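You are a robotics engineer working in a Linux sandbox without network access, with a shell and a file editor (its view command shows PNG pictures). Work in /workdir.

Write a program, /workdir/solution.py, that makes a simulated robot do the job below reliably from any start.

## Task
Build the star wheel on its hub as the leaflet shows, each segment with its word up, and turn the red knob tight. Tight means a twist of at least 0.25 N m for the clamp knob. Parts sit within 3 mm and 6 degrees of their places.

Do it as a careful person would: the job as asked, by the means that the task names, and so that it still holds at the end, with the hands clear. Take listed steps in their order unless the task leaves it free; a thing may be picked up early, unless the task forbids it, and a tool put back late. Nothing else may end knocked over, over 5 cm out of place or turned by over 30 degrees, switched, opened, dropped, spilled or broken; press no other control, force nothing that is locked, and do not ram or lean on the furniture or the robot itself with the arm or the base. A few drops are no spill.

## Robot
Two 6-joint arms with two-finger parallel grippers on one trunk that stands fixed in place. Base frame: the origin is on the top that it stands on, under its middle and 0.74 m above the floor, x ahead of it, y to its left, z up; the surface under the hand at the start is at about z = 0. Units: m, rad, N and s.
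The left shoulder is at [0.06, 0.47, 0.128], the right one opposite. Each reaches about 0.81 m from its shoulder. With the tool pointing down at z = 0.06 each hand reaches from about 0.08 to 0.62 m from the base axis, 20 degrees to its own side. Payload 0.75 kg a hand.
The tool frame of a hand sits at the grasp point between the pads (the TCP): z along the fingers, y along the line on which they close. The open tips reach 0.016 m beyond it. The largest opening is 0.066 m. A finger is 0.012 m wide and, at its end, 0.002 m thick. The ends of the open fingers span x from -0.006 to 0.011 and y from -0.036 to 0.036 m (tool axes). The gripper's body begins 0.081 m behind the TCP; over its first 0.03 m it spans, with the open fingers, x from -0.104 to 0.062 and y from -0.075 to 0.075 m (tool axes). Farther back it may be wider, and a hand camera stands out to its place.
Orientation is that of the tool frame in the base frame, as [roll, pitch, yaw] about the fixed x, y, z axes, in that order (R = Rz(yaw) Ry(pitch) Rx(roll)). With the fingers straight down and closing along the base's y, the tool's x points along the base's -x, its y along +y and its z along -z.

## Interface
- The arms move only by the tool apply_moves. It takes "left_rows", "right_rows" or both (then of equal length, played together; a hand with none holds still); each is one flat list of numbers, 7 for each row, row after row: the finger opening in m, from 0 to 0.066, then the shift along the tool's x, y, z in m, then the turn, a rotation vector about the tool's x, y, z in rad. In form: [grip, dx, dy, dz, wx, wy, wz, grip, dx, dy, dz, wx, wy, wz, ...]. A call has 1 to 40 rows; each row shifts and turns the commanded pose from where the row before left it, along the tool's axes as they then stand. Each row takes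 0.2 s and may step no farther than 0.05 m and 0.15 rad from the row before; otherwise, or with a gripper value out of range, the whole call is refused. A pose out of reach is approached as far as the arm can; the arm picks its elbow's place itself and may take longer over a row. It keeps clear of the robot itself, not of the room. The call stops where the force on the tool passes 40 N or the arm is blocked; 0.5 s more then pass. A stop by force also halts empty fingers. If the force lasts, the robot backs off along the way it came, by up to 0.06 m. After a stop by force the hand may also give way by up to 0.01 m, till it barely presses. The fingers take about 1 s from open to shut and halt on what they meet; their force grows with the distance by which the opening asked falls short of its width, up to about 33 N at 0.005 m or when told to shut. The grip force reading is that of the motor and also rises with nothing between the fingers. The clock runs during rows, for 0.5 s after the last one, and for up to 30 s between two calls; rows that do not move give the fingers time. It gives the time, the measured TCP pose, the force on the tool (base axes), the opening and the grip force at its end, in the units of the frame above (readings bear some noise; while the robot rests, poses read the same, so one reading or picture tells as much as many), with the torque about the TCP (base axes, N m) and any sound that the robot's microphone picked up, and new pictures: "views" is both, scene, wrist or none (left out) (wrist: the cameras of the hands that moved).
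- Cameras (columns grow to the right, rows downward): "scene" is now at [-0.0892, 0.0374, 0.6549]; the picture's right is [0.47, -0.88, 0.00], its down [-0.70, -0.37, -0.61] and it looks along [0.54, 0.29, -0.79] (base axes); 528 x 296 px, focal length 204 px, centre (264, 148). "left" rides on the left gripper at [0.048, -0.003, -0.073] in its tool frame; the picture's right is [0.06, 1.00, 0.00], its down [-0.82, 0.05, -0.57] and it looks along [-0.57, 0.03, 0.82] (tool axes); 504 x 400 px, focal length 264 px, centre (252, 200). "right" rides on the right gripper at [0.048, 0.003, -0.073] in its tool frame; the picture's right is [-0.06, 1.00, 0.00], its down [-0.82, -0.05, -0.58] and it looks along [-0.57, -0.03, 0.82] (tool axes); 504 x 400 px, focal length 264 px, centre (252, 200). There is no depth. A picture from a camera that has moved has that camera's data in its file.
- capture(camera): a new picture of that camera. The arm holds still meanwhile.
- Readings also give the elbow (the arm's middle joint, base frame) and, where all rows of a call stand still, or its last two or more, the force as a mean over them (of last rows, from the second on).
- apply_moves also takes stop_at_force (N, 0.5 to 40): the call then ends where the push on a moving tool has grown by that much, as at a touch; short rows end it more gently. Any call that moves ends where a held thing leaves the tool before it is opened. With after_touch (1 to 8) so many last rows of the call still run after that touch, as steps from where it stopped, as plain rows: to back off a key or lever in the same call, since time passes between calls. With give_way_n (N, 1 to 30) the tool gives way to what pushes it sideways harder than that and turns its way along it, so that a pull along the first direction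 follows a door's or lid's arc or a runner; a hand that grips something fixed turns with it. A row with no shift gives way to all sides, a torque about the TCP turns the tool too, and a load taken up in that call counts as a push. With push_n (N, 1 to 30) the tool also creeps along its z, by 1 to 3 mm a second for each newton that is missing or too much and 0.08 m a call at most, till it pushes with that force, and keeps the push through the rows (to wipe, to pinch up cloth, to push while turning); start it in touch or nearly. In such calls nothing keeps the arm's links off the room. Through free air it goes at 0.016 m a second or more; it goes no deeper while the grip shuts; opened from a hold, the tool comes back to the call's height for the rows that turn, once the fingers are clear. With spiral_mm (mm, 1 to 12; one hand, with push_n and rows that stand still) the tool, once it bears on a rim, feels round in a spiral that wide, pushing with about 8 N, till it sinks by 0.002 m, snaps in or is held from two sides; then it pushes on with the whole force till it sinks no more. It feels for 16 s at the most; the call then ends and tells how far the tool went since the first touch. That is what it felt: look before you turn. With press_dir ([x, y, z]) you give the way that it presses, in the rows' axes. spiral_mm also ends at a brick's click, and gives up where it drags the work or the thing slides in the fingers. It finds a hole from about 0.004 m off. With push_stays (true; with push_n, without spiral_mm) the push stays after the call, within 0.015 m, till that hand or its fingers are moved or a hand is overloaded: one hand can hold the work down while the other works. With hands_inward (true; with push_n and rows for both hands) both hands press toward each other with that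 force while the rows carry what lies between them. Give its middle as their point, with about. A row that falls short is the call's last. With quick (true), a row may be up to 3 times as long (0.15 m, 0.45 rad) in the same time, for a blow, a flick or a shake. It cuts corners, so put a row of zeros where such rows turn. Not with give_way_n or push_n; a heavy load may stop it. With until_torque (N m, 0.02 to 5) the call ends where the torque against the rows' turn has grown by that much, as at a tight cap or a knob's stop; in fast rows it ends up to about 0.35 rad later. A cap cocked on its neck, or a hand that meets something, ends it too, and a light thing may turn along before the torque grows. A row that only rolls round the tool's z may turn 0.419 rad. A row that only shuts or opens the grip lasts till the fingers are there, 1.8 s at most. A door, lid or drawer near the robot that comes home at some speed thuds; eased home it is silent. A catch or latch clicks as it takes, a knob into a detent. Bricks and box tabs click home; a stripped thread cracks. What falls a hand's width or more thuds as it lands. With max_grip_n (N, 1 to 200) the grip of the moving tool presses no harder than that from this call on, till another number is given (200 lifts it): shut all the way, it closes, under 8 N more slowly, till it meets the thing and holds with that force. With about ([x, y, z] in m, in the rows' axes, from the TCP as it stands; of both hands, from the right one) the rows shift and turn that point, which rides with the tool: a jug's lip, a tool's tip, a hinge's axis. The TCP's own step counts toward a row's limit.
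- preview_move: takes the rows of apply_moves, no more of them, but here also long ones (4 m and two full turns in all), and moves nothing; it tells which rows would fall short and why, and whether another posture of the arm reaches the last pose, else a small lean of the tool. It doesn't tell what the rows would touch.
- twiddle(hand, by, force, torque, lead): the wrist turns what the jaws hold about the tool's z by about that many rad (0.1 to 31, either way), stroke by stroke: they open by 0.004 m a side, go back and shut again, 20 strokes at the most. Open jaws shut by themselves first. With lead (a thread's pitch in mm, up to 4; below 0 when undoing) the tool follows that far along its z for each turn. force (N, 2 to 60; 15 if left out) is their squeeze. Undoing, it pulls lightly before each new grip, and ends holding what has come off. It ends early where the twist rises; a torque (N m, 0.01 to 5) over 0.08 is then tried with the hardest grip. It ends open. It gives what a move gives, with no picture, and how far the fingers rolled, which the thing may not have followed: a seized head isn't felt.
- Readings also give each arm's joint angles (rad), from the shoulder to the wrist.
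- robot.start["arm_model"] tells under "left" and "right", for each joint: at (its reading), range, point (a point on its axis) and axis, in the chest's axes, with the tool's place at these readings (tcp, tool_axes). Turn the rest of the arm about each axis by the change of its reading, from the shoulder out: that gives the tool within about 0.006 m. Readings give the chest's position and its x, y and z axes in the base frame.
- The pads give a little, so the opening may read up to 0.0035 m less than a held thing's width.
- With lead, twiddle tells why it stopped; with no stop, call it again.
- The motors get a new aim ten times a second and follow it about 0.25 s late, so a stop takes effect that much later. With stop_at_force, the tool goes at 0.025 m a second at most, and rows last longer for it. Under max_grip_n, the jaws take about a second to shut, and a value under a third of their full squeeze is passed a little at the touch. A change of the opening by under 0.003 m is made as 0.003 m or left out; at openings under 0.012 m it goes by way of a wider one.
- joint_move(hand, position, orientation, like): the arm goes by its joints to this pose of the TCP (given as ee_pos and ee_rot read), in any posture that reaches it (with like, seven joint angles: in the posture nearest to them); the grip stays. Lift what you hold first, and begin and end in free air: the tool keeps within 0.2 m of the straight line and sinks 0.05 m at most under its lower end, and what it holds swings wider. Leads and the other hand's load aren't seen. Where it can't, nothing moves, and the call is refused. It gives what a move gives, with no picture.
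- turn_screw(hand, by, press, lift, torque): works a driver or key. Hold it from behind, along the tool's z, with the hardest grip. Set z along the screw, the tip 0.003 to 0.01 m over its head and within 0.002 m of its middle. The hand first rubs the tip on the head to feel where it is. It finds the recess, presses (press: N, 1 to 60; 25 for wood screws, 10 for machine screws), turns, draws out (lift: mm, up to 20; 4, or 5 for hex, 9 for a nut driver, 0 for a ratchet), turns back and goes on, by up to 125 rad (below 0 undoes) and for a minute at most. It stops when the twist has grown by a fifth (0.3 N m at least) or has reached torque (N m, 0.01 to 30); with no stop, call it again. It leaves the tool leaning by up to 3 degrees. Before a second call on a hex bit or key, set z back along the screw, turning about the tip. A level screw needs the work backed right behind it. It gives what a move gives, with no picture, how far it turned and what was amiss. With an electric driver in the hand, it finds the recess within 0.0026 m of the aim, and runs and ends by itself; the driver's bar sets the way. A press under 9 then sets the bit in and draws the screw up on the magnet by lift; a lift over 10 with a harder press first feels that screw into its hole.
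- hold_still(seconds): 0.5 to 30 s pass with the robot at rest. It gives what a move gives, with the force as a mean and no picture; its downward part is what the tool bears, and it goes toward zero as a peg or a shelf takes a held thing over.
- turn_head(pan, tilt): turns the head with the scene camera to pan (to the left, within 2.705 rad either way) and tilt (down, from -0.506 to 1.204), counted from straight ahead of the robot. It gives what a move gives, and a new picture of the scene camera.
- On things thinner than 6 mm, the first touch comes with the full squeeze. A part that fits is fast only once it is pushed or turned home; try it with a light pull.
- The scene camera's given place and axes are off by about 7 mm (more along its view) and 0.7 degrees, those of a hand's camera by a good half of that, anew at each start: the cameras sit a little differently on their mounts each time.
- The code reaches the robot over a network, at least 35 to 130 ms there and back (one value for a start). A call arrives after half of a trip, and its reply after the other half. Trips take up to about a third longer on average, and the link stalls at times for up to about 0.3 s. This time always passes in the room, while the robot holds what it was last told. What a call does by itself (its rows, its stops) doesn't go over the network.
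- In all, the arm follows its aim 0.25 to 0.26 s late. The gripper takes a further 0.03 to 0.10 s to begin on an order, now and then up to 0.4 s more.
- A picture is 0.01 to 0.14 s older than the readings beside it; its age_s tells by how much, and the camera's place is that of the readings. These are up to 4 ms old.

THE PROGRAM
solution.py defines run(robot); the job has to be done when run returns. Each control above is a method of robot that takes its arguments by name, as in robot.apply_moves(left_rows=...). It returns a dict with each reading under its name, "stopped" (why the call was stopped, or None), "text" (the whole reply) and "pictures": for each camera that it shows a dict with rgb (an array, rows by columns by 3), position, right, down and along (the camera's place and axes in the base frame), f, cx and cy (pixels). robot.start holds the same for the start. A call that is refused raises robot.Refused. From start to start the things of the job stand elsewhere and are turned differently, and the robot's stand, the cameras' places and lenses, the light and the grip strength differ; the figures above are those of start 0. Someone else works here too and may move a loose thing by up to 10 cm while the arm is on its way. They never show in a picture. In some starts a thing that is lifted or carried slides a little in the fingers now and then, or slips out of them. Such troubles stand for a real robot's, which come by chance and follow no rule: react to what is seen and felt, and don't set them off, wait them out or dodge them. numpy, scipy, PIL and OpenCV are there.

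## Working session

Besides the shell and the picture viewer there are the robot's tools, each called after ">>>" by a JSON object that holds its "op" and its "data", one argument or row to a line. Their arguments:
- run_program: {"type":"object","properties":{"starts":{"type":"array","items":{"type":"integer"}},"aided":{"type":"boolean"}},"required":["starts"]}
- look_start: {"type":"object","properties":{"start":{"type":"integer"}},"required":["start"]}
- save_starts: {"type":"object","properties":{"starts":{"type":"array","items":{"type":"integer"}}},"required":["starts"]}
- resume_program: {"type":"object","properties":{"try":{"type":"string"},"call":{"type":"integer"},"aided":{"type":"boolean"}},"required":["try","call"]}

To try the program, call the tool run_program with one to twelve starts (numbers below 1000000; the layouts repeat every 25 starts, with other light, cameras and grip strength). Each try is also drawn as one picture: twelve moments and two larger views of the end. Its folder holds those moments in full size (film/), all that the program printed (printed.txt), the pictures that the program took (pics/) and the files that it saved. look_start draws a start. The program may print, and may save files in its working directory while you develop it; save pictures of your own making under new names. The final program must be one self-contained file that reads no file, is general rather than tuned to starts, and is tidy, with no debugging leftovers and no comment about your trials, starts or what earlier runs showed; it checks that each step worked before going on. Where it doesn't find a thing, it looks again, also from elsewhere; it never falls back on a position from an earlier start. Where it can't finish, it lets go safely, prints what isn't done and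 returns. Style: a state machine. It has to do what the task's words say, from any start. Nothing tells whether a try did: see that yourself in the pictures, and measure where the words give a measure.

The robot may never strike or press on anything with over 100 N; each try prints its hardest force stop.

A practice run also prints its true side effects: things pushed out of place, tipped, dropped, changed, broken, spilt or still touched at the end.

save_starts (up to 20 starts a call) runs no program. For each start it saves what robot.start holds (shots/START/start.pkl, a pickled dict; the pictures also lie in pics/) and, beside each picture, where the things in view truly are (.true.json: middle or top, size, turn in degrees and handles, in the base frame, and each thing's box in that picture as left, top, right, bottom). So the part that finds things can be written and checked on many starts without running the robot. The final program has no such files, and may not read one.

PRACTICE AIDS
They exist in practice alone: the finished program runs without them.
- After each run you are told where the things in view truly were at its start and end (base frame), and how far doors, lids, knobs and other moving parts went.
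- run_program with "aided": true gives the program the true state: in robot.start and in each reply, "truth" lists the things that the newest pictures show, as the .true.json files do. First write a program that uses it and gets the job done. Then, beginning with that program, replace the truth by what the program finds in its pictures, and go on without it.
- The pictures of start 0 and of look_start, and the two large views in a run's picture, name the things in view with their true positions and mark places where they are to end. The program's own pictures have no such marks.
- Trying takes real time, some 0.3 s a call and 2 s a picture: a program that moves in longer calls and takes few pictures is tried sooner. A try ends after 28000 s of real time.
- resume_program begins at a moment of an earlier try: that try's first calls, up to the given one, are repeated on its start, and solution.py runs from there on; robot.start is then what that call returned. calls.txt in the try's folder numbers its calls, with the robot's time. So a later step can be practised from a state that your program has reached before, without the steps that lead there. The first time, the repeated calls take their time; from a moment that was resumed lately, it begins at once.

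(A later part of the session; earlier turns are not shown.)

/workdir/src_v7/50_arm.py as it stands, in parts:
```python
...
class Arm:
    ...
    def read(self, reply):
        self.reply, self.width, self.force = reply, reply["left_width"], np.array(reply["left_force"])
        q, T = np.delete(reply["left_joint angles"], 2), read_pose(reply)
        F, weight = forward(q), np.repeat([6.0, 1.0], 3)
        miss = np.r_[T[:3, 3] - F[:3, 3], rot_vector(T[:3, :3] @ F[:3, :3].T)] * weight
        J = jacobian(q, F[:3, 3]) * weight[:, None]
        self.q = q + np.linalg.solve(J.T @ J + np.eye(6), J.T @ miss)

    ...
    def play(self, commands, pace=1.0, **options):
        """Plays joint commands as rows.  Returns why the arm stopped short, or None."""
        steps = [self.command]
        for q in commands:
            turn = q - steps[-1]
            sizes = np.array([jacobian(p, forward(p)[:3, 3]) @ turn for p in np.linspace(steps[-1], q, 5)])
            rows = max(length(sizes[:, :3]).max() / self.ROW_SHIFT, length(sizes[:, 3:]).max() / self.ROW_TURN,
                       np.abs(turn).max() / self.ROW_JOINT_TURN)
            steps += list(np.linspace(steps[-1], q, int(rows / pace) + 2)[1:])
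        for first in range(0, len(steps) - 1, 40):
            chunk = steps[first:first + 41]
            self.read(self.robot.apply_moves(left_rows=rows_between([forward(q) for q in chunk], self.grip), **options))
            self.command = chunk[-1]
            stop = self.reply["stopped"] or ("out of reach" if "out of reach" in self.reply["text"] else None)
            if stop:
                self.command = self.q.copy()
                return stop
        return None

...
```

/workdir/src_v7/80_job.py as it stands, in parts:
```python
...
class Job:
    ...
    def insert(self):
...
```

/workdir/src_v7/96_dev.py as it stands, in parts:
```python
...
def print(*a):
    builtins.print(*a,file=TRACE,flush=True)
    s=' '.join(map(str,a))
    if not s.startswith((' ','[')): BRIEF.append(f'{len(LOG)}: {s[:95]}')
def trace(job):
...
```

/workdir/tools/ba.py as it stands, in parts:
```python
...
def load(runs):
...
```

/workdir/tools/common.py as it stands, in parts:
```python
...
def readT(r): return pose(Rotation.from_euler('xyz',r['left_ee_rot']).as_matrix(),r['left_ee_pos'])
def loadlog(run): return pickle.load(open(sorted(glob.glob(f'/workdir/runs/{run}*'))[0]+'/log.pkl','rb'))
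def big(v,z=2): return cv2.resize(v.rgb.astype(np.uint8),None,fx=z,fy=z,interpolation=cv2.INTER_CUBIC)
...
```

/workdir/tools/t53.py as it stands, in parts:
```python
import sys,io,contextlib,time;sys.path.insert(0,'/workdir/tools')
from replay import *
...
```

View /workdir/view/a.png

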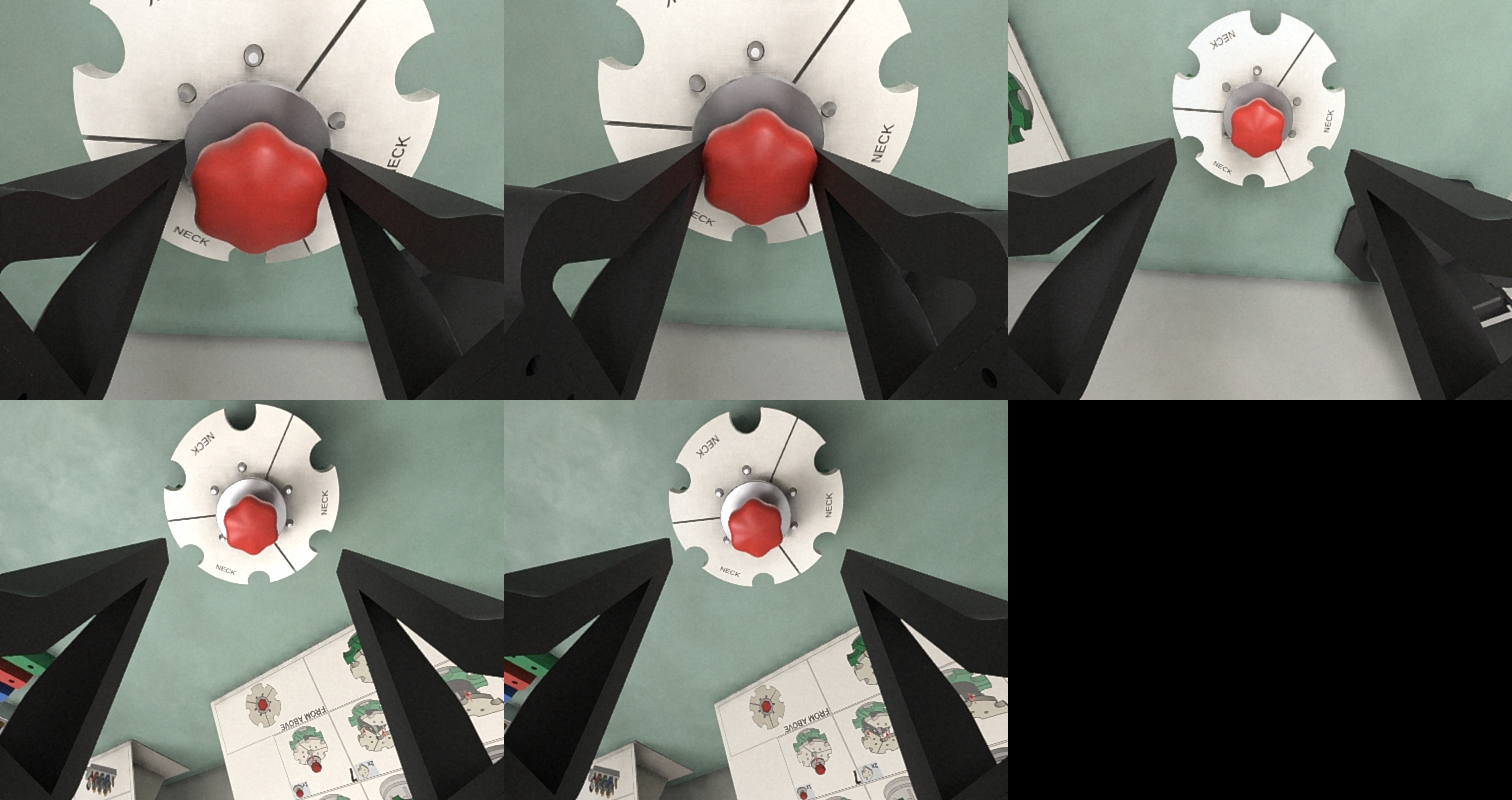

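```bash
cd /workdir && sed -n 1,75p src/20_shapes.py && cat src/60_bench.py
```

```text
# ---------------------------------------------------------------- shapes of the things
# A thing's frame has z up from its underside; a wheel part has its origin on the wheel's axis, x outward.

FOCAL = 264.0
SKIN = 0.0003


def slab_span(points, rays, z0, z1):
    """The stretch (0 to 1) of each ray that runs between two heights."""
    rise = np.where(np.abs(rays[:, 2]) < 1e-9, 1e-9, rays[:, 2])
    a, b = (z0 + SKIN - points[:, 2]) / rise, (z1 - SKIN - points[:, 2]) / rise
    return np.clip(np.minimum(a, b), 0, 1), np.clip(np.maximum(a, b), 0, 1)


def rim_edges(xy, normal, z0, z1, eye, both=True, sharp=True):
    """Points and directions on the two rims of an upright wall, where they show as separate edges."""
    near, far = (z1, z0) if eye[2] > (z0 + z1) / 2 else (z0, z1)
    tangent = at_height(normal[:, ::-1] * (-1, 1), 0.0)
    wall = np.sum((eye[:2] - xy) * normal, 1) * (z1 - z0) * FOCAL / length(eye - at_height(xy, near)) ** 2
    first, second = (wall < 0.3) | (wall > 2.7) & sharp, (wall > 2.7) & both
    return [(at_height(xy[first], near), tangent[first]), (at_height(xy[second], far), tangent[second])]


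def slab_distance(sideways, z, z0, z1):
    upward = np.maximum(z0 - z, z - z1)
    return np.hypot(np.maximum(sideways, 0), np.maximum(upward, 0)) + np.minimum(np.maximum(sideways, upward), 0)


class Prism:
    """An outline (anticlockwise) drawn up from z0 to z1, with round holes."""
    CELL, HALF = 0.0004, 320

    def __init__(self, outline, z0, z1, holes=(), sharp=True):
        self.outline, self.z0, self.z1, self.sharp = outline, z0, z1, sharp
        side = np.roll(outline, -1, 0) - outline
        self.middles, self.normals = outline + side / 2, side[:, ::-1] * (1, -1) / length(side)[:, None]
        ring = polar(1.0, np.arange(10) * PI / 5)
        self.hole_rims = np.reshape([np.array(hole) + HOLE_RADIUS * ring for hole in holes], (-1, 2))
        self.hole_ways = at_height(np.tile(ring[:, ::-1] * (1, -1), (len(holes), 1)), 0.0)
        mask = np.zeros((2 * self.HALF, 2 * self.HALF), np.uint8)
        cv2.fillPoly(mask, [np.round((outline / self.CELL + self.HALF) * 16).astype(np.int32)], 1, shift=4)
        outside, inside = (cv2.distanceTransform(m, cv2.DIST_L2, 5) for m in (1 - mask, mask))
        self.field = (outside - inside) * self.CELL

    def sideways(self, xy):
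        cell = np.clip(np.round(xy / self.CELL) + self.HALF, 0, 2 * self.HALF - 1).astype(int)
        return self.field[cell[..., 1], cell[..., 0]]

    def distance(self, points):
        return slab_distance(self.sideways(points[..., :2]), points[..., 2], self.z0, self.z1)

    def edges(self, eye):
        facing = np.sum((eye[:2] - self.middles) * self.normals, 1) > 0
        corners = self.outline[facing != np.roll(facing, 1)]
        heights = np.linspace(self.z0, self.z1, 3 + int((self.z1 - self.z0) / 0.005))[1:-1]
        found = rim_edges(self.middles, self.normals, self.z0, self.z1, eye, sharp=self.sharp)
        found += [(at_height(corners, z), np.tile(UP, (len(corners), 1))) for z in heights]
        if not self.z0 < eye[2] < self.z1:
            found.append((at_height(self.hole_rims, self.z1 if eye[2] > self.z0 else self.z0), self.hole_ways))
        return found

    def hides(self, points, eye):
        rays = eye - points
        t0, t1 = slab_span(points, rays, self.z0, self.z1)
        t = t0[:, None] + (t1 - t0)[:, None] * np.linspace(0, 1, 12)
        return (t1 > t0) & (self.sideways(points[:, None, :2] + t[..., None] * rays[:, None, :2]).min(1) < -0.0007)


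class Rods:
    """Equal upright cylinders, with so many edge points on each flank and on each rim."""

    def __init__(self, radius, z0, z1, flank, rim, centres=((0.0, 0.0),), both_rims=True):
        self.radius, self.z0, self.z1, self.centres = radius, z0, z1, np.array(centres)
        self.heights, self.both_rims = np.linspace(z0, z1, 2 * flank + 1)[1::2], both_rims

# ---------------------------------------------------------------- what is on the bench

NEEDED = {"hub": 1, "green": 3, "spacer": 3, "white": 3, "knob": 1}
SPOT_HEIGHT = {"hub": 0.025, "green": 0.01, "spacer": 0.018, "white": 0.01, "knob": 0.03}


def slot_pose(slot, z):
    return flat(0, 0, slot * 2 * PI / 3, z)


class Thing:
    """A loose thing.  It is measured once the hand camera has fitted it at its present place.
    While it stands upright on the table, the survey keeps that place; otherwise askew is its pose."""

    def __init__(self, kind, index):
        self.kind, self.index, self.askew, self.tried = kind, index, None, []
        self.measured = self.fetched = self.overlooked = False

    def cost(self, grip):
        """Grips like those that have failed on it cost more."""
        return grip.cost + 0.4 * sum(np.abs(grip.tool - other.tool).max() < 0.05 for other in self.tried)


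class Bench:
    """The loose things, and the parts that sit on the hub."""

    def __init__(self, survey):
        self.survey, self.things, self.seated, self.lost = survey, [], [], []

    def of_kind(self, kind):
        return [thing for thing in self.things if thing.kind == kind]

    def upright(self, kind):
        return [thing for thing in self.of_kind(kind) if thing.askew is None]

    @property
    def hub(self):
        return next(iter(self.of_kind("hub")), None)

    def count_seated(self, kind):
        return sum(part == kind for part, _ in self.seated)

    def count_missing(self, kind):
        return NEEDED[kind] - self.count_seated(kind) - len(self.of_kind(kind))

    def next_kind(self):
        """The kind of part that the leaflet asks for now; None once the knob is on."""
        return next((kind for kind in SEAT if self.count_seated(kind) < NEEDED[kind]), None)

    def free_slots(self, kind):
        """A slot is a turn about the hub's axis, in thirds."""
        return [slot for slot in (np.arange(6) / 2 if kind == "knob" else range(3)) if (kind, slot) not in self.seated]

    def place(self, thing):
        return self.survey.places[thing.index] if thing.askew is None else thing.askew

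    def set_place(self, thing, T):
        """Takes note of a pose that may or may not be upright on the table."""
        if thing.kind == "spacer" and T[2, 2] < 0:
            T = flipped(thing.kind, T)
        upright = T[2, 2] > np.cos(0.06) and (middle(thing.kind, T) - MIDDLE[thing.kind])[2] < 0.003
        thing.askew, thing.measured = None if upright else T, True
        if upright:
            self.renew(thing, flat(*T[:2, 3], heading(T[:, 0])))

    def slot_of(self, thing):
        """The free slot of the hub whose pins or thread a thing is on, if any."""
        T = inverse(self.place(self.hub)) @ self.place(thing)
        if thing.kind != self.next_kind() or T[2, 2] < 0.96 or not 0.015 < T[2, 3] < ENTRY[thing.kind]:
            return None
        return next((slot for slot in self.free_slots(thing.kind)
                     if length((middle(thing.kind, T) - middle(thing.kind, slot_pose(slot, 0)))[:2]) < 0.004), None)

    def centre(self, thing):
        return middle(thing.kind, self.place(thing))

    def add(self, kind, T):
        self.things.append(Thing(kind, self.survey.add_place(T)))
        return self.things[-1]

    def add_spot(self, kind, xy):
        return self.add(kind, upright_at(kind, xy, 0))

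    def is_double(self, thing):
        return any(other is not thing and other.measured and length(self.centre(other) - self.centre(thing)) < 0.015
                   for other in self.things)

    def lose(self, thing):
        self.things.remove(thing)
        self.lost.append(thing)

    def recognise(self, thing):
        """A thing that turns up where one was lost has only been overlooked, and keeps what was tried on it."""
        for lost in self.lost:
            if lost.kind == thing.kind and length(self.centre(lost) - self.centre(thing)) < 0.008:
                thing.overlooked, thing.tried = True, lost.tried

    def renew(self, thing, T=None):
        """Starts a new place for a thing that may have moved."""
        thing.index = self.survey.add_place(self.place(thing) if T is None else T)

    def members_of(self, kind):
        """The bodies that make up a thing.  The knob turns, so it is left out of the hub's."""
        parts = [(part, slot_pose(slot, SEAT[part])) for part, slot in self.seated if kind == "hub" and part != "knob"]
        return [(kind, IDENTITY)] + parts

    def members(self, thing):
        return self.members_of(thing.kind)

    def bodies_of(self, thing):
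        return placed(self.place(thing), self.members(thing))

    def bodies(self, skip=None):
        found = [body for thing in self.things if thing is not skip for body in self.bodies_of(thing)]
        return found if skip is self.hub and skip else found + self.knob_bodies()

    def in_the_way(self, thing):
        """What the fingers have to keep clear of to take a thing."""
        return self.bodies(thing) + self.bodies_of(thing)[1:] + self.knob_bodies()

    def knob_bodies(self):
        """A knob on the hub may be anywhere on its thread, so it is taken to be at both ends."""
        ends = ((0, SEAT["knob"]), (0.25, KNOB_START)) if self.hub and self.count_seated("knob") else ()
        return [("knob", self.place(self.hub) @ slot_pose(slot, z)) for slot, z in ends]

    def visible_share(self, view, members, T, others):
        """How much of some bodies, at the world pose T, a view shows."""
        seen = inverse(view.camera) @ T
        shown = view.visible_edges(members, seen, view.from_here(others))[0]
        return len(shown) / max(len(view.visible_edges(members, seen, framed=False)[0]), 1)

    def observe(self, view, thing, extra=(), least=0.3):
        """Measures a thing in a hand picture.  True: done.  False: it isn't there.  None: the picture can't tell."""
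        view.camera = self.survey.tool(view.joints) @ self.survey.mount()
        members, others = self.members(thing), self.bodies(thing) + list(extra)
        if length(self.centre(thing) - view.camera[:3, 3]) > 0.36:
            return None
        if self.visible_share(view, members, self.place(thing), others) < (least if thing.measured else 0.7):
            return None
        others = view.from_here(others + self.knob_bodies() * (thing is self.hub))
        found = self.find_upright(view, thing, others) if thing.askew is None else self.refit_askew(view, thing, others)
        if found:
            self.read_word(view, thing, extra)
        return found

    def read_word(self, view, thing, extra=()):
        """Both faces of a segment have the same shape; a picture may show which of them bears the word."""
        T, others = inverse(view.camera) @ self.place(thing), view.from_here(self.bodies(thing) + list(extra))
        if thing.kind in SEGMENTS and shows_word(view, thing.kind, T, others) is bool(inverse(T)[2, 3] < 0):
            self.set_place(thing, flipped(thing.kind, self.place(thing)))

    def find_upright(self, view, thing, others):
        first = self.refit(view, thing, others, 30) if thing.measured else False
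        if first is not False:
            return first
        old = thing.index
        self.renew(thing, self.hunt(view, thing))
        found = self.refit(view, thing, others, 55)
        if found:
            thing.measured = True
        else:
            thing.index = old
        return found if found or not thing.measured else False

    def refit_askew(self, view, thing, others):
        doubt = loose_spread(thing.kind, 0.002, 0.03)
        fit = view.fit(self.members(thing), inverse(view.camera) @ thing.askew, doubt, others, 7)
        found = fit.verdict(30, 0.58)
        if found:
            self.set_place(thing, view.camera @ fit.T)
        return found

    def hunt(self, view, thing):
        """The best match near a thing's place, at any turn."""
        kind, members = thing.kind, self.members(thing)
        yaws = np.arange(0, 2 * PI if len(members) > 1 else PERIOD[kind], PI / 30)
        found = view.sweep(members, [upright_at(kind, self.centre(thing)[:2], yaw) for yaw in yaws], 0.036, 0.003)[1]
        yaws = heading(found[:, 0]) + np.linspace(-0.08, 0.08, 7)
        return view.sweep(members, [upright_at(kind, middle(kind, found)[:2], yaw) for yaw in yaws], 0.004, 0.001)[1]

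    def height_on_hub(self, view, kind, slots):
        """How high a picture shows a part on the hub's pins or thread, and its slot; None if it shows none."""
        hub = inverse(view.camera) @ self.place(self.hub)
        others, best = placed(hub, self.members(self.hub)), (0, None)
        for z, slot in itertools.product(np.arange(SEAT[kind], ENTRY[kind] + 0.002, 0.003), slots):
            guess = hub @ slot_pose(slot, z)
            fit = view.fit([(kind, IDENTITY)], guess, spread((0.0008, 0.0008, 0.002), 0.02), others, 4)
            found = middle(kind, inverse(hub) @ fit.T)
            aside = length((found - middle(kind, slot_pose(slot, z)))[:2])
            if fit.share > max(best[0], 0.68) and fit.hits > 25 and aside < 0.002:
                best = (fit.share + 0.05, (found[2] - MIDDLE[kind][2], slot))
        return best[1]

    def refit(self, view, thing, others, hits):
        guess, doubt = self.survey.predict(view.joints, thing.index)
        known = np.minimum(np.sqrt(np.diag(doubt)), [0.004] * 3 + [0.05] * 3) / np.sqrt(np.diag(doubt))
        loose = doubt * np.outer(known, known) + spread((0.002, 0.002, 0.0018), (0.003, 0.003, 0.04))
        fit = view.fit(self.members(thing), guess, loose, others, 7)
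        if not fit.verdict(hits):
            return fit.verdict(hits)
        miss = to_step(inverse(guess) @ fit.measured)
        if miss @ np.linalg.solve(np.eye(6) + fit.information @ doubt, fit.information) @ miss > 30:
            found = view.camera @ fit.T
            self.renew(thing, flat(*found[:2, 3], heading(found[:, 0])))
        self.survey.add_sighting(view.joints, thing.index, fit)
        self.survey.solve()
        return True
```

```bash
cd /workdir && sed -n 100,182p src/20_shapes.py && grep -h -A3 "health unsettled" runs/034_*/trace.txt runs/036_*/trace.txt | head -40; grep -h "seen knob" runs/034_*/trace.txt runs/036_*/trace.txt | head -50
```

```text
def line(a, b, n):
    return np.linspace(a, b, n, endpoint=False)


def arc(radius, a0, a1, n, centre=(0.0, 0.0)):
    return polar(radius, line(a0, a1, n)) + centre


def sector(rim, tip, n, corner, notch):
    """Closes half of a rim by its radial side and the notch round the post, and mirrors it."""
    half = np.vstack([rim, line(tip, corner, n), line(corner, notch, 3), line(notch, (notch[0], 0), 2)])
    return np.vstack([half, [(notch[0], 0)], (half * (1, -1))[:0:-1]])


def segment_outline(pocket_radius):
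    pocket, span = polar(POCKET_CIRCLE, PI / 6), 1.0355
    squares = WHEEL_RADIUS ** 2 + POCKET_CIRCLE ** 2 - pocket_radius ** 2
    mouth = np.arccos(squares / (2 * WHEEL_RADIUS * POCKET_CIRCLE))
    first, last = (heading(polar(WHEEL_RADIUS, PI / 6 + a) - pocket) for a in (-mouth, mouth))
    rim = np.vstack([arc(WHEEL_RADIUS, 0, PI / 6 - mouth, 9), arc(pocket_radius, first, last - 2 * PI, 16, pocket),
                     arc(WHEEL_RADIUS, PI / 6 + mouth, span, 8)])
    return sector(rim, polar(WHEEL_RADIUS, span), 20, (0.0082, 0.0123), (0.014, 0.005))


def knob_outline():
    a = np.arange(48) * PI / 24
    return polar(0.0197 - 0.00144 * np.cos(6 * a), a)


LEAFLET_WIDTH, LEAFLET_HEIGHT, LEAFLET_RUN = 0.42, 0.265, 0.134
SEGMENTS = ("green", "white")
WHEEL_RADIUS, POCKET_CIRCLE, WORD_RADIUS, HOLE_RADIUS = 0.0741, 0.0702, 0.062, 0.00325
HOLES = ((0.032, 0.01425), (0.032, -0.01425))
PINS = [(rot_z(k * 2 * PI / 3) @ (*hole, 0))[:2] for k in range(3) for hole in HOLES]
PIN_TOP, THREAD_TOP, KNOB_START = 0.0815, 0.092, 0.0855
SEAT = {"green": 0.022, "spacer": 0.036, "white": 0.064, "knob": 0.076}
ENTRY = {"green": PIN_TOP, "spacer": PIN_TOP, "white": PIN_TOP, "knob": THREAD_TOP}
SOLIDS = {
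    "green": [Prism(segment_outline(0.01915), 0, 0.014, HOLES)],
    "white": [Prism(segment_outline(0.0115), 0, 0.012, HOLES)],
    "spacer": [Prism(sector(arc(0.0458, 0, 0.727, 14), polar(0.0458, 0.727), 11, (0.0152, 0.0134), (0.0196, 0.0047)),
                     0, 0.028, HOLES)],
    "hub": [Rods(0.0488, 0, 0.022, 0, 72, both_rims=False), Rods(0.008, 0.022, 0.0725, 10, 12),
            Rods(0.0049, 0.0725, 0.0915, 5, 12), Rods(0.0029, 0.022, 0.078, 10, 0, PINS),
            Rods(0.0017, 0.078, PIN_TOP, 0, 6, PINS, both_rims=False)],
    "knob": [Rods(0.0289, 0, 0.0048, 0, 48), Rods(0.0095, 0.0048, 0.022, 3, 0),
             Prism(knob_outline(), 0.022, 0.035, sharp=False)],
}
MIDDLE = {"green": (0.041, 0, 0.007), "white": (0.041, 0, 0.006), "spacer": (0.031, 0, 0.014),
          "hub": (0, 0, 0.03), "knob": (0, 0, 0.017)}
EXTENT = {"green": 0.072, "white": 0.072, "spacer": 0.037, "hub": 0.065, "knob": 0.034}
PERIOD = {"green": 2 * PI, "white": 2 * PI, "spacer": 2 * PI, "hub": 2 * PI / 3, "knob": PI / 3}


def middle(kind, T):
    return apply(T, np.array(MIDDLE[kind]))


def placed(T, bodies):
    """Carries bodies, given as (kind, pose), from the frame T into the frame that T is given in."""
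    return [(kind, T @ place) for kind, place in bodies]


def upright_at(kind, xy, yaw):
    """A thing's pose on the table with its middle over a point."""
    return flat(*xy, yaw) @ flat(-MIDDLE[kind][0], 0, 0)


def upright_under(kind, T):
    return upright_at(kind, middle(kind, T)[:2], heading(T[:, 1]) - PI / 2)


def flipped(kind, T):
    """The other pose in which a segment or spacer fills the same space."""
    return T @ pose(rot_x(PI), (0, 0, SOLIDS[kind][0].z1))


def loose_spread(kind, shift, turn):
    """The covariance of a pose that may be shifted, and turned about the thing's middle."""
    about = adjoint(pose(p=MIDDLE[kind]))
    return about @ spread(shift, turn) @ about.T
    health unsettled 273
[261] t=344 cpu=4.0 INSERT 
    seen spacer (np.float64(0.036942251945398165), 2)
[295] t=347 cpu=2.6 VERIFY 
--
    health unsettled 322
[310] t=391 cpu=3.2 INSERT 
    seen white (np.float64(0.0640923240364458), 0)
[339] t=393 cpu=1.2 VERIFY 
--
    health unsettled 395
[383] t=470 cpu=5.8 INSERT 
    seen white (np.float64(0.06388375927170706), 1)
[409] t=472 cpu=1.5 VERIFY 
--
    health unsettled 56
[44] t=101 cpu=0.7 INSERT 
    seen green (np.float64(0.022100627987665045), 2)
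[75] t=103 cpu=0.7 VERIFY 
--
    health unsettled 100
[88] t=148 cpu=0.9 INSERT 
    seen green (np.float64(0.02203895057269746), 0)
[116] t=150 cpu=0.9 VERIFY 
--
    health unsettled 382
[369] t=455 cpu=0.5 REACH 
[383] t=461 cpu=0.1 GRASP white askew None cost 0.65 fetch False w 0.0525 slide [  0.  -0.  -1.  -9. -15.   3.]
    health unsettled 402
[389] t=496 cpu=2.9 INSERT 
    seen white (np.float64(0.06418052054603196), 0)
[417] t=499 cpu=1.9 VERIFY 
--
    health unsettled 451
[439] t=548 cpu=5.4 INSERT 
    seen knob (np.float64(0.0821863879561808), np.float64(0.0))
[465] t=551 cpu=2.3 VERIFY 
--
    health unsettled 506
    twist 0.08 [ 0.   1.6 25.8]
    seen knob (np.float64(0.0829851589909626), np.float64(0.0))
    seen knob (np.float64(0.0827932171324286), np.float64(0.0))
    seen knob (np.float64(0.07510678499303801), np.float64(0.3333333333333333))
    seen knob (np.float64(0.0821863879561808), np.float64(0.0))
    seen knob (np.float64(0.08243181546438093), np.float64(0.0))
    seen knob (np.float64(0.07532024587018488), np.float64(0.3333333333333333))
    seen knob (np.float64(0.08240469987548127), np.float64(0.0))
    seen knob (np.float64(0.08308911119728353), np.float64(0.0))
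    seen knob (np.float64(0.07451368187672801), np.float64(0.3333333333333333))
    seen knob (np.float64(0.08257927723050701), np.float64(0.0))
    seen knob (np.float64(0.08228629155313097), np.float64(0.0))
    seen knob (np.float64(0.07466455878691783), np.float64(0.3333333333333333))
    seen knob (np.float64(0.08200885855832821), np.float64(0.0))
    seen knob (np.float64(0.08233504539028964), np.float64(0.0))
    seen knob (np.float64(0.07493014198577272), np.float64(0.3333333333333333))
    seen knob (np.float64(0.0823089257874515), np.float64(0.0))
    seen knob (np.float64(0.08187502912696502), np.float64(0.0))
    seen knob (np.float64(0.07477893035250752), np.float64(0.3333333333333333))
    seen knob (np.float64(0.08210561966248447), np.float64(0.0))
    seen knob (np.float64(0.08206769555041755), np.float64(0.0))
    seen knob (np.float64(0.07478417235520682), np.float64(0.3333333333333333))
    seen knob (np.float64(0.08246115796293353), np.float64(0.0))
    seen knob (np.float64(0.08245602187670624), np.float64(0.0))
    seen knob (np.float64(0.07499178491507448), np.float64(0.3333333333333333))
    seen knob (np.float64(0.08276324192698217), np.float64(0.0))
    seen knob (np.float64(0.0824217747690407), np.float64(0.0))
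    seen knob (np.float64(0.07485877117204677), np.float64(0.3333333333333333))
    seen knob (np.float64(0.08251823785498928), np.float64(0.0))
    seen knob (np.float64(0.08203730431843065), np.float64(0.0))
    seen knob (np.float64(0.07458052893481996), np.float64(0.3333333333333333))
    seen knob (np.float64(0.08207081461937787), np.float64(0.0))
    seen knob (np.float64(0.0824039051265132), np.float64(0.0))
    seen knob (np.float64(0.07432244531278219), np.float64(0.3333333333333333))
    seen knob (np.float64(0.08482073259062088), np.float64(0.0))
    seen knob (np.float64(0.08264953137360963), np.float64(0.0))
    seen knob (np.float64(0.07507867667572635), np.float64(0.3333333333333333))
    seen knob (np.float64(0.08218730724674367), np.float64(0.0))
    seen knob (np.float64(0.08232011083406329), np.float64(0.0))
    seen knob (np.float64(0.07479503873381758), np.float64(0.3333333333333333))
    seen knob (np.float64(0.08243730133204426), np.float64(0.0))
    seen knob (np.float64(0.08265382206904866), np.float64(0.0))
    seen knob (np.float64(0.07533063722930554), np.float64(0.3333333333333333))
    seen knob (np.float64(0.08224982711902475), np.float64(0.0))
    seen knob (np.float64(0.08284789519826417), np.float64(0.0))
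    seen knob (np.float64(0.0750552824446457), np.float64(0.3333333333333333))
```

```bash
cd /workdir && cat > /tmp/f.py <<'EOF'
import sys;sys.path.insert(0,'/workdir/tools')
from common import *
for d in sorted(glob.glob('/workdir/runs/034_*')+glob.glob('/workdir/runs/036_*')):
    L=pickle.load(open(d+'/log.pkl','rb'))
    tr=open(d+'/trace.txt').read().split('\n')
    s=[int(l[1:l.index(']')]) for l in tr if ' SCREW' in l and l.startswith('[')][0]
    out=[];prev=None
    for i in range(s,len(L)):
        n,kw,r=L[i]
        if n!='apply_moves': continue
        g=kw['left_rows'][0]
        if prev is not None and prev[0]>0.05 and g==0: out.append(round(prev[1]['left_force'][2]))
        prev=(g,r)
    fz=[L[i][2]['left_force'][2] for i in range(s,len(L)) if L[i][0]=='apply_moves']
    # free-air forces elsewhere
    print(d[-13:],out,'max',max(fz))
EOF
python3 /tmp/f.py
```

```text
034_start5000 [7, 10, 6, 5, 4, 5, 5, 1, 0] max 28.1
034_start5003 [8, 8, 12, 9, 6, 4, 0, 2, -1] max 30.1
034_start5004 [5, 5, 2, 2, 8, 0, 4, 2, -2] max 29.9
034_start5005 [6, 2, 4, 4, 7, 7, 1, -1, 0] max 29.3
034_start5007 [21, 15, 15, 19, 17, 21, 12, 0, -2] max 29.6
034_start5008 [19, 25, 21, 21, 21, 19, 5, -1, 0] max 28.2
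034_start5009 [6, 4, 10, 10, 9, 9, 0, 1, 0] max 28.5
034_start5010 [5, 11, 6, 8, 8, 7, 2, 0, 1] max 26.8
034_start5012 [10, 4, 5, 4, 4, 5, 6, 2, 0] max 28.0
034_start5016 [2, 15, 15, 14, 10, 6, 2, -1, 1] max 26.6
034_start5017 [8, 11, 8, 10, 6, 7, 0, -2, 0] max 28.6
034_start5019 [7, 3, 2, 4, 6, 2, 5, -1, 0] max 27.8
036_start6000 [15, 7, 6, 15, 13, 18, 4, 2, 1] max 27.6
036_start6005 [1, 0, 4, 3, 2, 9, 1, -2, -1] max 29.9
036_start6019 [1, 2, 3, 4, 4, 4, 0, 1, -1] max 26.5
```

```bash
cd /workdir && grep -n -B8 -A14 "lifting ended" runs/036_start6019/trace.txt | cut -c1-200 | head -60; grep -c "lifting ended" runs/03[456]_*/printed.txt | grep -v ":0"; cat runs/035_start6000/printed.txt runs/035_start6010/printed.txt runs/036_start6000/printed.txt
```

```text
15-[67] t=88 cpu=0.3 VERIFY 
16-[69] t=95 cpu=0.2 REACH 
17-[78] t=100 cpu=0.0 GRASP green askew None cost 0.00 fetch False w 0.0348 slide [-2.  0.  1.  1.  4.  1.]
18-[83] t=127 cpu=0.6 INSERT 
19-    seen green (np.float64(0.02181603910503476), 0)
20-[106] t=128 cpu=0.4 VERIFY 
21-[108] t=140 cpu=0.2 REACH 
22-[117] t=145 cpu=0.0 GRASP green askew None cost 0.57 fetch False w 0.0 slide [ 0.  0. -0.  0.  0.  0.]
23:GRASP: lifting ended early: stopped in row 5 (left hand): the held thing left the tool; the commanded pose is now the measured one
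24-[120] t=149 cpu=0.0 RECOVER 
25-[124] t=153 cpu=0.1 SEARCH W S S S K W H W g
26-[126] t=156 cpu=0.3 INSPECT W S S S K W H W G
27-[128] t=162 cpu=0.2 REACH 
28-[134] t=166 cpu=0.0 GRASP green askew None cost 0.57 fetch False w 0.0341 slide [ -1.  -1.   0.   1. -13.  17.]
29-    health unsettled 150
30-[138] t=194 cpu=0.6 INSERT 
31-    seen green (np.float64(0.0215447898436599), 2)
32-[166] t=195 cpu=0.6 VERIFY 
33-[168] t=204 cpu=0.2 REACH 
34-[178] t=208 cpu=0.0 GRASP spacer askew None cost 0.00 fetch False w 0.0264 slide [  0.   1.   3.  -5.  11. -70.]
35-    health unsettled 195
36-[183] t=236 cpu=1.8 INSERT 
37-    seen spacer (np.float64(0.036497252150858354), 2)
runs/035_start6000/printed.txt:2
runs/035_start6010/printed.txt:1
runs/035_start6019/printed.txt:1
runs/036_start6019/printed.txt:1
GRASP: lifting ended early: stopped in row 5 (left hand): the held thing left the tool; the commanded pose is now the measured one
The spacer is no longer where it was.
INSERT: a move ended early: stopped in row 8 (left hand): the held thing left the tool; the commanded pose is now the measured one
GRASP: lifting ended early: stopped in row 5 (left hand): the held thing left the tool; the commanded pose is now the measured one
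The star wheel is built and its knob is tight (0.41 N m).
GRASP: lifting ended early: stopped in row 5 (left hand): the held thing left the tool; the commanded pose is now the measured one
The star wheel is built and its knob is tight (0.48 N m).
40: The knob is no longer where it was.
101: INSERT: a move ended early: stopped in row 5 (left hand): the held thing left the tool; the com
377: INSERT: a move ended early: stopped in row 13 (left hand): the held thing left the tool; the co
650: The star wheel is built and its knob is tight (0.49 N m). {'unsettled': 6, 'nofit': 5, 'empty': 0}
```

```bash
cd /workdir && cat src/68_grips.py src/75_planner.py
```

```text
# ---------------------------------------------------------------- ways to grip

TOOTH_RADIUS = 0.0608
TOOTH = {"green": (0.033, 0.05), "white": (0.05, OPEN)}
WING = {"green": 0.016, "white": 0.024}
LEANS = np.radians([(pitch, 0) for pitch in range(-70, 71, 5)] + [(0, roll) for roll in (-35, -25, 25, 35)])


class Grip:
    """A way to take a thing: the tool's pose and its way out in the thing's frame, and the jaws' opening
    on the thing and before."""

    def __init__(self, tool, width, opening, cost, away=UP):
        self.tool, self.width, self.opening, self.cost, self.away = tool, width, opening, cost, away

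    def on(self, T, back=0.0):
        """The tool's pose on a thing that has the pose T, or so far back from there."""
        return T @ pose(p=back * self.away) @ self.tool


def body_distance(kind, points):
    return min(solid.distance(points).min() for solid in SOLIDS[kind])


def wing_middle(kind, side, z):
    return rot_z(side * PI / 3) @ (TOOTH_RADIUS, -side * (0.001 + WING[kind] / 2), z)


def grips(kind, for_fitting):
    """The grips on an upright thing, the best first.  Those for fitting leave room for the rest of the wheel."""
    if kind == "spacer":
        pinches = [((0.0325, 0, 0.018), a, 0.027, 0.042, 0) for a in (PI / 2, -PI / 2)]
    elif kind == "knob":
        pinches = [(np.r_[polar(-PINCH[0], a), 0.023], a, 0.038, 0.056, 0) for a in (np.arange(6) + 0.5) * PI / 3]
    elif kind == "hub":
        pinches = [((0, 0, z), a, width, 0.028, cost) for a in np.arange(12) * PI / 6
                   for z, width, cost in ((0.058, 0.016, 0), (0.08, 0.01, 0.8))]
    else:
        pinches = [((TOOTH_RADIUS, 0, z), a, *TOOTH[kind], cost + 0.3 * (a == 0))
                   for a in (PI, 0) for z, cost in ((0.004, 0), (0.007, 0.5))[:1 if for_fitting else 2]]
        pinches += [(wing_middle(kind, side, z), side * PI / 3 + a, WING[kind], WING[kind] + 0.016, cost)
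                    for side in (1, -1) for a in (0, PI) for z, cost in ((0.004, 0.3), (0.007, 0.7)) if not for_fitting]
    pitches = np.radians((0, 10, -10, 20, -20) + (() if for_fitting else (30, -30, 40, -40, 50, -50)))
    rolls, found = (0, 0.1, -0.1, 0.2, -0.2), []
    for (point, yaw, width, opening, cost), pitch, roll in itertools.product(pinches, pitches, rolls):
        tool = hand_pose(point, yaw, pitch, roll)
        tool = moved(tool, dz=max(0.0035 - apply(tool, finger_points(opening))[:, 2].min(), 0))
        top = THREAD_TOP if kind == "hub" else SOLIDS[kind][-1].z1
        bite = top - max(apply(tool, PINCH + (0, side * width / 2, 0))[2] for side in (1, -1))
        tool = moved(tool, *(tool[:2, 2] * min(bite, 0.007) * (kind in SEGMENTS)))
        if body_distance(kind, apply(tool, finger_points(opening))) > 0.0025 and bite > 0.0035:
            found.append(Grip(tool, width, opening, cost + abs(pitch) + 4 * abs(roll)))
    return sorted(found, key=lambda grip: grip.cost)


def drags(kind, T=IDENTITY):
    """Ways to set both fingertips on top of a thing in any pose, to slide it over the mat.  They have no width."""
    opening, found = 0.02 if kind in SEGMENTS else 0.012, []
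    for offset in np.vstack([(0, 0), polar(0.015, line(0, 2 * PI, 6))]):
        column = middle(kind, T) + (*offset, 0) + np.arange(0.08, -0.02, -0.0005)[:, None] * UP
        inside = np.min([solid.distance(apply(inverse(T), column)) for solid in SOLIDS[kind]], 0) < 0.0003
        for yaw, pitch in itertools.product(line(0, 2 * PI, 16), np.radians((0, 20, -20, 35, -35, 50, -50))):
            tool = inverse(T) @ hand_pose(column[inside.argmax()] + 0.0045 * abs(np.sin(pitch)) * UP, yaw, pitch)
            if inside.any() and body_distance(kind, apply(tool, finger_points(opening))) > -0.002:
                found.append(Grip(tool, None, opening, 0.4 + 0.3 * abs(pitch) + 20 * length(offset), T[2, :3]))
    return found


def opposite_faces(kind):
    """Where the fingers can close on a thing: the point between them, their line, width, opening and cost."""
    x, y, z = np.eye(3)
    around = [rot_z(a) @ x for a in np.arange(18) * PI / 18]
    if kind == "spacer":
        return [((0.0325, 0, 0.014), x, 0.027, 0.044, 0), ((0.0342, 0, 0.014), y, 0.0608, OPEN, 0.1),
                ((0.033, 0, 0.014), z, 0.028, 0.046, 0)]
    if kind == "knob":
        return [((0, 0, height), across, width, OPEN, cost) for across in around
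                for height, width, cost in ((0.0285, 0.04, 0), (0.0024, 0.0578, 0.2))]
    if kind == "hub":
        return [((0, 0, 0.06), across, 0.016, 0.03, 0) for across in around]
    half = SOLIDS[kind][0].z1 / 2
    wings = [(wing_middle(kind, side, half), rot_z(side * PI / 3) @ y, WING[kind], WING[kind] + 0.016, 0.3)
             for side in (1, -1)]
    faces = [((*xy, half), z, 2 * half, 0.03, 0.2) for xy in ((0.058, 0), (0.024, 0), (0.034, 0.04), (0.034, -0.04))]
    return [((TOOTH_RADIUS, 0, half), y, *TOOTH[kind], 0)] + wings + faces


def disorder(kind, T):
    """How far a thing is from upright.  A part counts as farther if its long side isn't level."""
    tilt = np.arccos(np.clip(abs(T[2, 2]) if kind == "spacer" else T[2, 2], -1, 1))
    return tilt + 0.6 * abs(T[2, 1]) * (kind not in ("knob", "hub"))


def above_table(tool, opening):
    body = apply(tool, HAND_BALLS[:, :3])[:, 2] - HAND_BALLS[:, 3]
    return body.min() > 0.008 and apply(tool, finger_points(opening))[:, 2].min() > 0.0015


def over(kind, load, tool, xy):
    """Shifts the tool so that the part it holds touches the table, with its middle over a point."""
    return moved(tool, *(xy - middle(kind, tool @ load)[:2]), -heights_of(kind, tool @ load).min())


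def leans(kind, load, opening):
    """The leans of the tool in which it can set a part down, and how far each leaves that from upright."""
    tools = [(lean, over(kind, load, hand_pose((0, 0, 0), 0, *lean), np.zeros(2))) for lean in LEANS]
    return sorted((disorder(kind, tool @ load) + 0.3 * abs(lean[1]), *lean) for lean, tool in tools
                  if above_table(tool, opening))


def askew_grips(kind, T):
    """The grips on a thing in any pose.  Those cost least in which it can be set down most nearly upright."""
    up, backs, found = T[2, :3], np.arange(0, 0.05, 0.004)[:, None, None], []
    for (contact, y, width, opening, cost), sign in itertools.product(opposite_faces(kind), (1, -1)):
        y, slope = sign * y, abs(y @ up)
        if slope > (0.15 if kind == "knob" else 0.62):
            continue
        away = (up - (y @ up) * y) / np.sqrt(1 - slope ** 2)
        for pitch in np.radians(np.arange(-60, 61, 10)):
            R = np.column_stack([np.cross(away, y), y, -away]) @ rot_y(pitch)
            for depth in (0.008, 0.004, 0.0):
                tool = pose(R, contact - R @ (PINCH - (0, 0, depth)))
                way_in = apply(tool, finger_points(opening, FINE_FINGER_POINTS)) + backs * away
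                squeeze = body_distance(kind, apply(tool, finger_points(width, FINE_FINGER_POINTS)))
                if above_table(T @ tool, opening) and -0.003 < squeeze < 0.002 and body_distance(kind, way_in) > 0.002:
                    left = min(leans(kind, inverse(tool), opening), default=(PI, 0))[0]
                    total = cost + left + 0.3 * abs(pitch) + slope + 30 * (0.008 - depth)
                    found.append(Grip(tool, width - 2 * squeeze, opening, total, away))
                    break
    return sorted(found, key=lambda grip: grip.cost)


# ---------------------------------------------------------------- choosing grips and places

RELEASE = {"green": SEAT["green"] + 0.001, "spacer": SEAT["spacer"] + 0.012, "white": SEAT["white"] + 0.001,
           "knob": KNOB_START}
SLACK = {"green": 0.014, "spacer": 0.008, "white": 0.014, "knob": 0.014}
HOVER = 0.025

# A thing to take and its grip; with a place, it is put down there first.
Move = collections.namedtuple("Move", "cost thing grip place")
NO_MOVE = Move(np.inf, None, None, None)


class Planner:
    """Finds grips that the arm can take at both ends of a carry, and places to put a thing in between."""
    MARGIN, DETOUR, LAST_RESORT = 0.004, 0.6, 3.0

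    def __init__(self, hand):
        self.hand, self.bench, self.room = hand, hand.bench, hand.room
        self.fitting = {kind: grips(kind, True) for kind in SEAT}
        self.fetching = {kind: grips(kind, False) for kind in NEEDED}
        self.dragging = {kind: drags(kind) if kind in SEGMENTS else [] for kind in NEEDED}

    def can_take(self, T, grip, bodies, margin=MARGIN, wider=0.0):
        options = {"bodies": bodies, "opening": grip.opening + wider, "floor": False, "loaded": False}
        return all(self.hand.fits(grip.on(T, back), margin, **options) for back in (0, 0.05, 0.025))

    def can_take_where_it_is(self, thing, grip, margin=MARGIN):
        return self.can_take(self.bench.place(thing), grip, self.bench.in_the_way(thing), margin)

    def can_seat(self, kind, hub, slot, tool, turns=(0,)):
        """Whether a part can go into a slot, with the tool at the given pose in the part's frame."""
        wheel, loose = placed(hub, self.bench.members_of("hub")), self.bench.bodies(self.bench.hub)
        seated = hub @ slot_pose(slot, RELEASE[kind])
        empty = {"opening": self.fitting[kind][0].width + SLACK[kind], "loaded": False}
        return all(self.hand.fits(hub @ slot_pose(slot, z) @ flat(0, 0, turn) @ tool, self.MARGIN, bodies=[], **empty)
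                   for z in (RELEASE[kind], ENTRY[kind] + HOVER) for turn in turns) \
            and self.hand.fits(seated @ tool, -0.002, bodies=wheel + loose, **empty) \
            and self.room.distance(apply(seated, body_points(kind)), loose).min() > 0.002

    def seatings(self, kind, hub, slots):
        """The pairs of grip and slot that the arm can serve, the best grips first."""
        return ((grip, slot) for grip in self.fitting[kind] for slot in slots
                if self.can_seat(kind, hub, slot, grip.tool, (0.1, -0.1)))

    def can_screw(self, hub, margin):
        yaws = heading(hub[:3, 3] - SHOULDER) + np.linspace(-2.4, 2.4, 7)
        tools = (hand_pose(hub[:3, 3] + z * UP, yaw) for z in (0.135, 0.083) for yaw in yaws)
        return all(self.hand.fits(tool, margin, bodies=[], opening=0.052, loaded=False) for tool in tools)

    def hub_serves(self, hub, margin=0.01):
        """Whether the rest of the job can be done with the hub at this pose."""
        if not self.can_screw(hub, margin):
            return False
        for kind in SEAT:
            slots = self.bench.free_slots(kind)
            for group in [slots] if kind == "knob" else [[slot] for slot in slots]:
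                if self.bench.count_seated(kind) < NEEDED[kind] and not any(self.seatings(kind, hub, group)):
                    return False
        return True

    def fitting_plan(self, kind):
        """The best way to take a loose part straight onto the hub."""
        hub, best = self.bench.place(self.bench.hub), NO_MOVE
        for grip, _ in self.seatings(kind, hub, self.bench.free_slots(kind)):
            if grip.cost > best.cost:
                break
            for thing in self.bench.upright(kind):
                if thing.cost(grip) < best.cost and self.can_take_where_it_is(thing, grip):
                    best = Move(thing.cost(grip), thing, grip, None)
        return best

    def slot_for_load(self):
        kind, hub, tool = self.hand.kind, self.bench.place(self.bench.hub), inverse(self.hand.load)
        slots = [slot for slot in self.bench.free_slots(kind) if self.can_seat(kind, hub, slot, tool)]
        rolls = [self.hand.survey.joints(hub @ slot_pose(slot, RELEASE[kind]) @ tool)[5] for slot in slots]
        return slots[np.argmin(np.abs(np.array(rolls) - self.hand.arm.q[5]))] if slots else None

    def free_places(self, kind, near, bodies, turning=True):
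        """Flat poses with room round them, those closest to a pose first."""
        points, start, yaw = body_points(kind) + (0, 0, 0.001), middle(kind, near), heading(near[:, 0])
        if kind == "hub":
            points = np.vstack([points] + [at_height(arc(WHEEL_RADIUS, 0, 2 * PI, 24), z) for z in (0.022, 0.05)])
            steps, turns = np.arange(-10, 11) * 0.015, (0, 0.25, -0.25, 0.45, -0.45)
        else:
            steps, turns = np.arange(-20, 21) * 0.02, np.arange(-8, 9) * PI / 8 if turning else [0]
        shifts = np.array(list(itertools.product(steps, steps, turns)))
        xy = start[:2] + shifts[:, :2]
        reach = length(xy - SHOULDER[:2])
        usable = (reach > 0.19) & (reach < 0.52) & (xy[:, 0] > 0.1) & (xy[:, 1] > min(0.02, start[1]))
        usable[usable] = self.room.distance(at_height(xy[usable], 0.008), bodies) > 0.025
        cost = length(shifts[:, :2]) + 0.04 * np.abs(shifts[:, 2])
        for k in np.flatnonzero(usable)[np.argsort(cost[usable])]:
            T = upright_at(kind, xy[k], yaw + shifts[k, 2])
            if self.room.distance(apply(T, points), bodies).min() > 0.012:
                yield T

    def good_places(self, kind, near, bodies, turning=True):
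        """Free places from which the job can go on well."""
        if kind == "hub":
            return (T for T in self.free_places(kind, near, bodies) if self.hub_serves(T, 0.025))
        easy = list(dict.fromkeys(grip for grip, _ in itertools.islice(
            self.seatings(kind, self.bench.place(self.bench.hub), self.bench.free_slots(kind)), 8)))[:3]
        return (T for T in self.free_places(kind, near, bodies, turning)
                if any(all(self.can_take(T @ flat(0, dy, 0), grip, bodies, wider=0.006) for dy in (0.004, -0.004))
                       for grip in easy))

    def can_slide(self, kind, start, goal, bodies):
        points = apply(start, body_points(kind) + (0, 0, 0.001))
        least = min(0.004, self.room.distance(points, bodies).min() - 0.001)
        shifts = np.linspace(0, 1, 12)[:, None] * (goal - start)[:3, 3]
        return all(self.room.distance(points + shift, bodies).min() > least for shift in shifts)

    def usable_grips(self, thing, choices, margin=MARGIN):
        """The best few grips in which the arm can take a thing where it is."""
        usable = (grip for grip in sorted(choices, key=thing.cost) if self.can_take_where_it_is(thing, grip, margin))
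        return list(itertools.islice(usable, 6))

    def fetching_plan(self, thing, lifting=True, shunned=()):
        """The best way to bring a thing to a better place, by lifting or by dragging it."""
        kind, T, bodies = thing.kind, self.bench.place(thing), self.bench.bodies(thing)
        usable = self.usable_grips(thing, (self.fetching if lifting else self.dragging)[kind])
        places = self.good_places(kind, T, bodies + list(shunned), lifting)
        places = (goal for goal in places if lifting or self.can_slide(kind, T, goal, bodies))
        for place in itertools.islice(places, 60 if usable else 0):
            for grip in usable:
                if grip.cost < usable[0].cost + 0.25 and self.can_take(place, grip, bodies):
                    return Move(thing.cost(grip) + self.DETOUR * (1 + thing.fetched), thing, grip, place)
        return NO_MOVE

    def righting_plan(self, thing):
        """The best way to pick up a thing that lies askew."""
        usable = self.usable_grips(thing, askew_grips(thing.kind, thing.askew), 0.003)
        place = upright_under(thing.kind, thing.askew)
        return next((Move(thing.cost(grip), thing, grip, place) for grip in usable), NO_MOVE)

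    def freeing_plan(self, thing):
        """The best way to drag a thing that can't be taken to where it has more room."""
        kind, T, bodies = thing.kind, self.bench.place(thing), self.bench.bodies(thing)

        def merit(goal):
            room = self.room.distance(apply(goal, body_points(kind) * (1, 1, 0.5)), bodies).min()
            return min(room, 0.05) - 0.3 * abs(length(middle(kind, goal)[:2] - SHOULDER[:2]) - 0.35)

        goals = [moved(T, *polar(r, a)) for r in (0.04, 0.07) for a in line(0, 2 * PI, 16)]
        least_y = min(0.02, middle(kind, T)[1])
        goals = [goal for goal in goals if middle(kind, goal)[1] > least_y and self.can_slide(kind, T, goal, bodies)]
        goals.sort(key=merit, reverse=True)
        usable = self.usable_grips(thing, drags(kind, T))
        return next((Move(thing.cost(grip) + self.LAST_RESORT, thing, grip, goal) for goal in goals for grip in usable
                     if self.can_take(goal, grip, bodies)), NO_MOVE)

    def clearing_plan(self, thing):
        """The best way to take the hub away from a thing that lies close to it."""
        hub, spot = self.bench.hub, self.bench.centre(thing)[:2]
        close = length(self.bench.centre(hub)[:2] - spot) < 0.12
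        return self.fetching_plan(hub, shunned=[("hub", flat(*spot, 0))]) if close else NO_MOVE

    def next_move(self, kind):
        """Things that lie askew come first, then a hub that stands badly, then the parts of the kind that is due."""
        bench = self.bench
        askew = [thing for thing in bench.things if thing.askew is not None]
        for thing in sorted(askew, key=lambda thing: -bench.centre(thing)[2]):
            move = min(self.righting_plan(thing), self.freeing_plan(thing), key=lambda move: move.cost)
            if move.thing or thing is bench.hub:
                return move
        move = NO_MOVE if self.hub_serves(bench.place(bench.hub)) else self.fetching_plan(bench.hub)
        if move.cost < 3:
            return move
        moves = [self.fitting_plan(kind)]
        if moves[0].cost > self.DETOUR + 0.05:
            moves += [self.fetching_plan(thing, lifting) for thing in bench.upright(kind) for lifting in (True, False)]
        for plan in (self.clearing_plan, self.freeing_plan):
            if not any(move.thing for move in moves):
                moves += [plan(thing) for thing in bench.upright(kind)]
        return min(moves, key=lambda move: move.cost)

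    def upright_set_downs(self, near):
        """The held thing's and the tool's poses for setting it down upright: at good places, then at any."""
        hand, bodies = self.hand, self.bench.bodies()
        holds = [Grip(tool, None, hand.grip.opening, 0) for tool in (inverse(hand.load), hand.grip.tool)
                 if above_table(moved(tool, dz=0.003), hand.grip.opening) and abs(tool[2, 1]) < 0.25]
        if holds:
            good = self.good_places(hand.kind, near, bodies) if self.bench.hub or hand.kind == "hub" else ()
            free = self.free_places(hand.kind, near, bodies)
            places = itertools.chain(itertools.islice(good, 150), itertools.islice(free, 1000))
            yield from ((T, hold.on(T)) for T in places for hold in holds if self.can_take(T, hold, bodies))

    def leaning_set_downs(self, near):
        """The same for setting it down as upright as may be, with room for it to topple.  The hand leans
        sideways to the arm, where it can also lean the other way to take the thing again."""
        hand, bodies = self.hand, self.bench.bodies()
        spots = np.vstack([SHOULDER[:2] + polar(r, np.arange(-1.4, 0.2, 0.05)) for r in np.arange(0.24, 0.47, 0.02)])
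        room = self.room.distance(at_height(spots, 0.008), bodies)
        merit = np.minimum(room, EXTENT[hand.kind] + 0.04) - 0.05 * length(spots - near[:2, 3])
        spots = [spots[k] for k in np.argsort(-merit) if room[k] > 0.04 and spots[k, 1] > 0.02][:60]
        turns = (PI / 2, -PI / 2, 1.0, -1.0, 2.1, -2.1)
        for (_, *lean), turn, xy in itertools.product(leans(hand.kind, hand.load, OPEN), turns, spots):
            tool = over(hand.kind, hand.load, hand_pose((0, 0, 0), heading(xy - SHOULDER[:2]) + turn, *lean), xy)
            if self.can_take(IDENTITY, Grip(tool, None, OPEN, 0), bodies, 0.007) \
                    and self.room.distance(apply(tool @ hand.load, body_points(hand.kind)), bodies).min() > 0.015:
                yield tool @ hand.load, tool

    def place_for_load(self, near, strange):
        """Where to put down what the hand holds, away from some strange points, and the tool's pose there."""
        kind = self.hand.kind
        for T, tool in itertools.chain(self.upright_set_downs(near), self.leaning_set_downs(near)):
            points = apply(T, body_points(kind))[:, :2]
            close = strange[length(strange - middle(kind, T)[:2]) < EXTENT[kind] + 0.01]
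            if not len(close) or length(close[:, None] - points).min() > 0.01:
                return T, tool
        raise Trouble("no place to put the part down")
```

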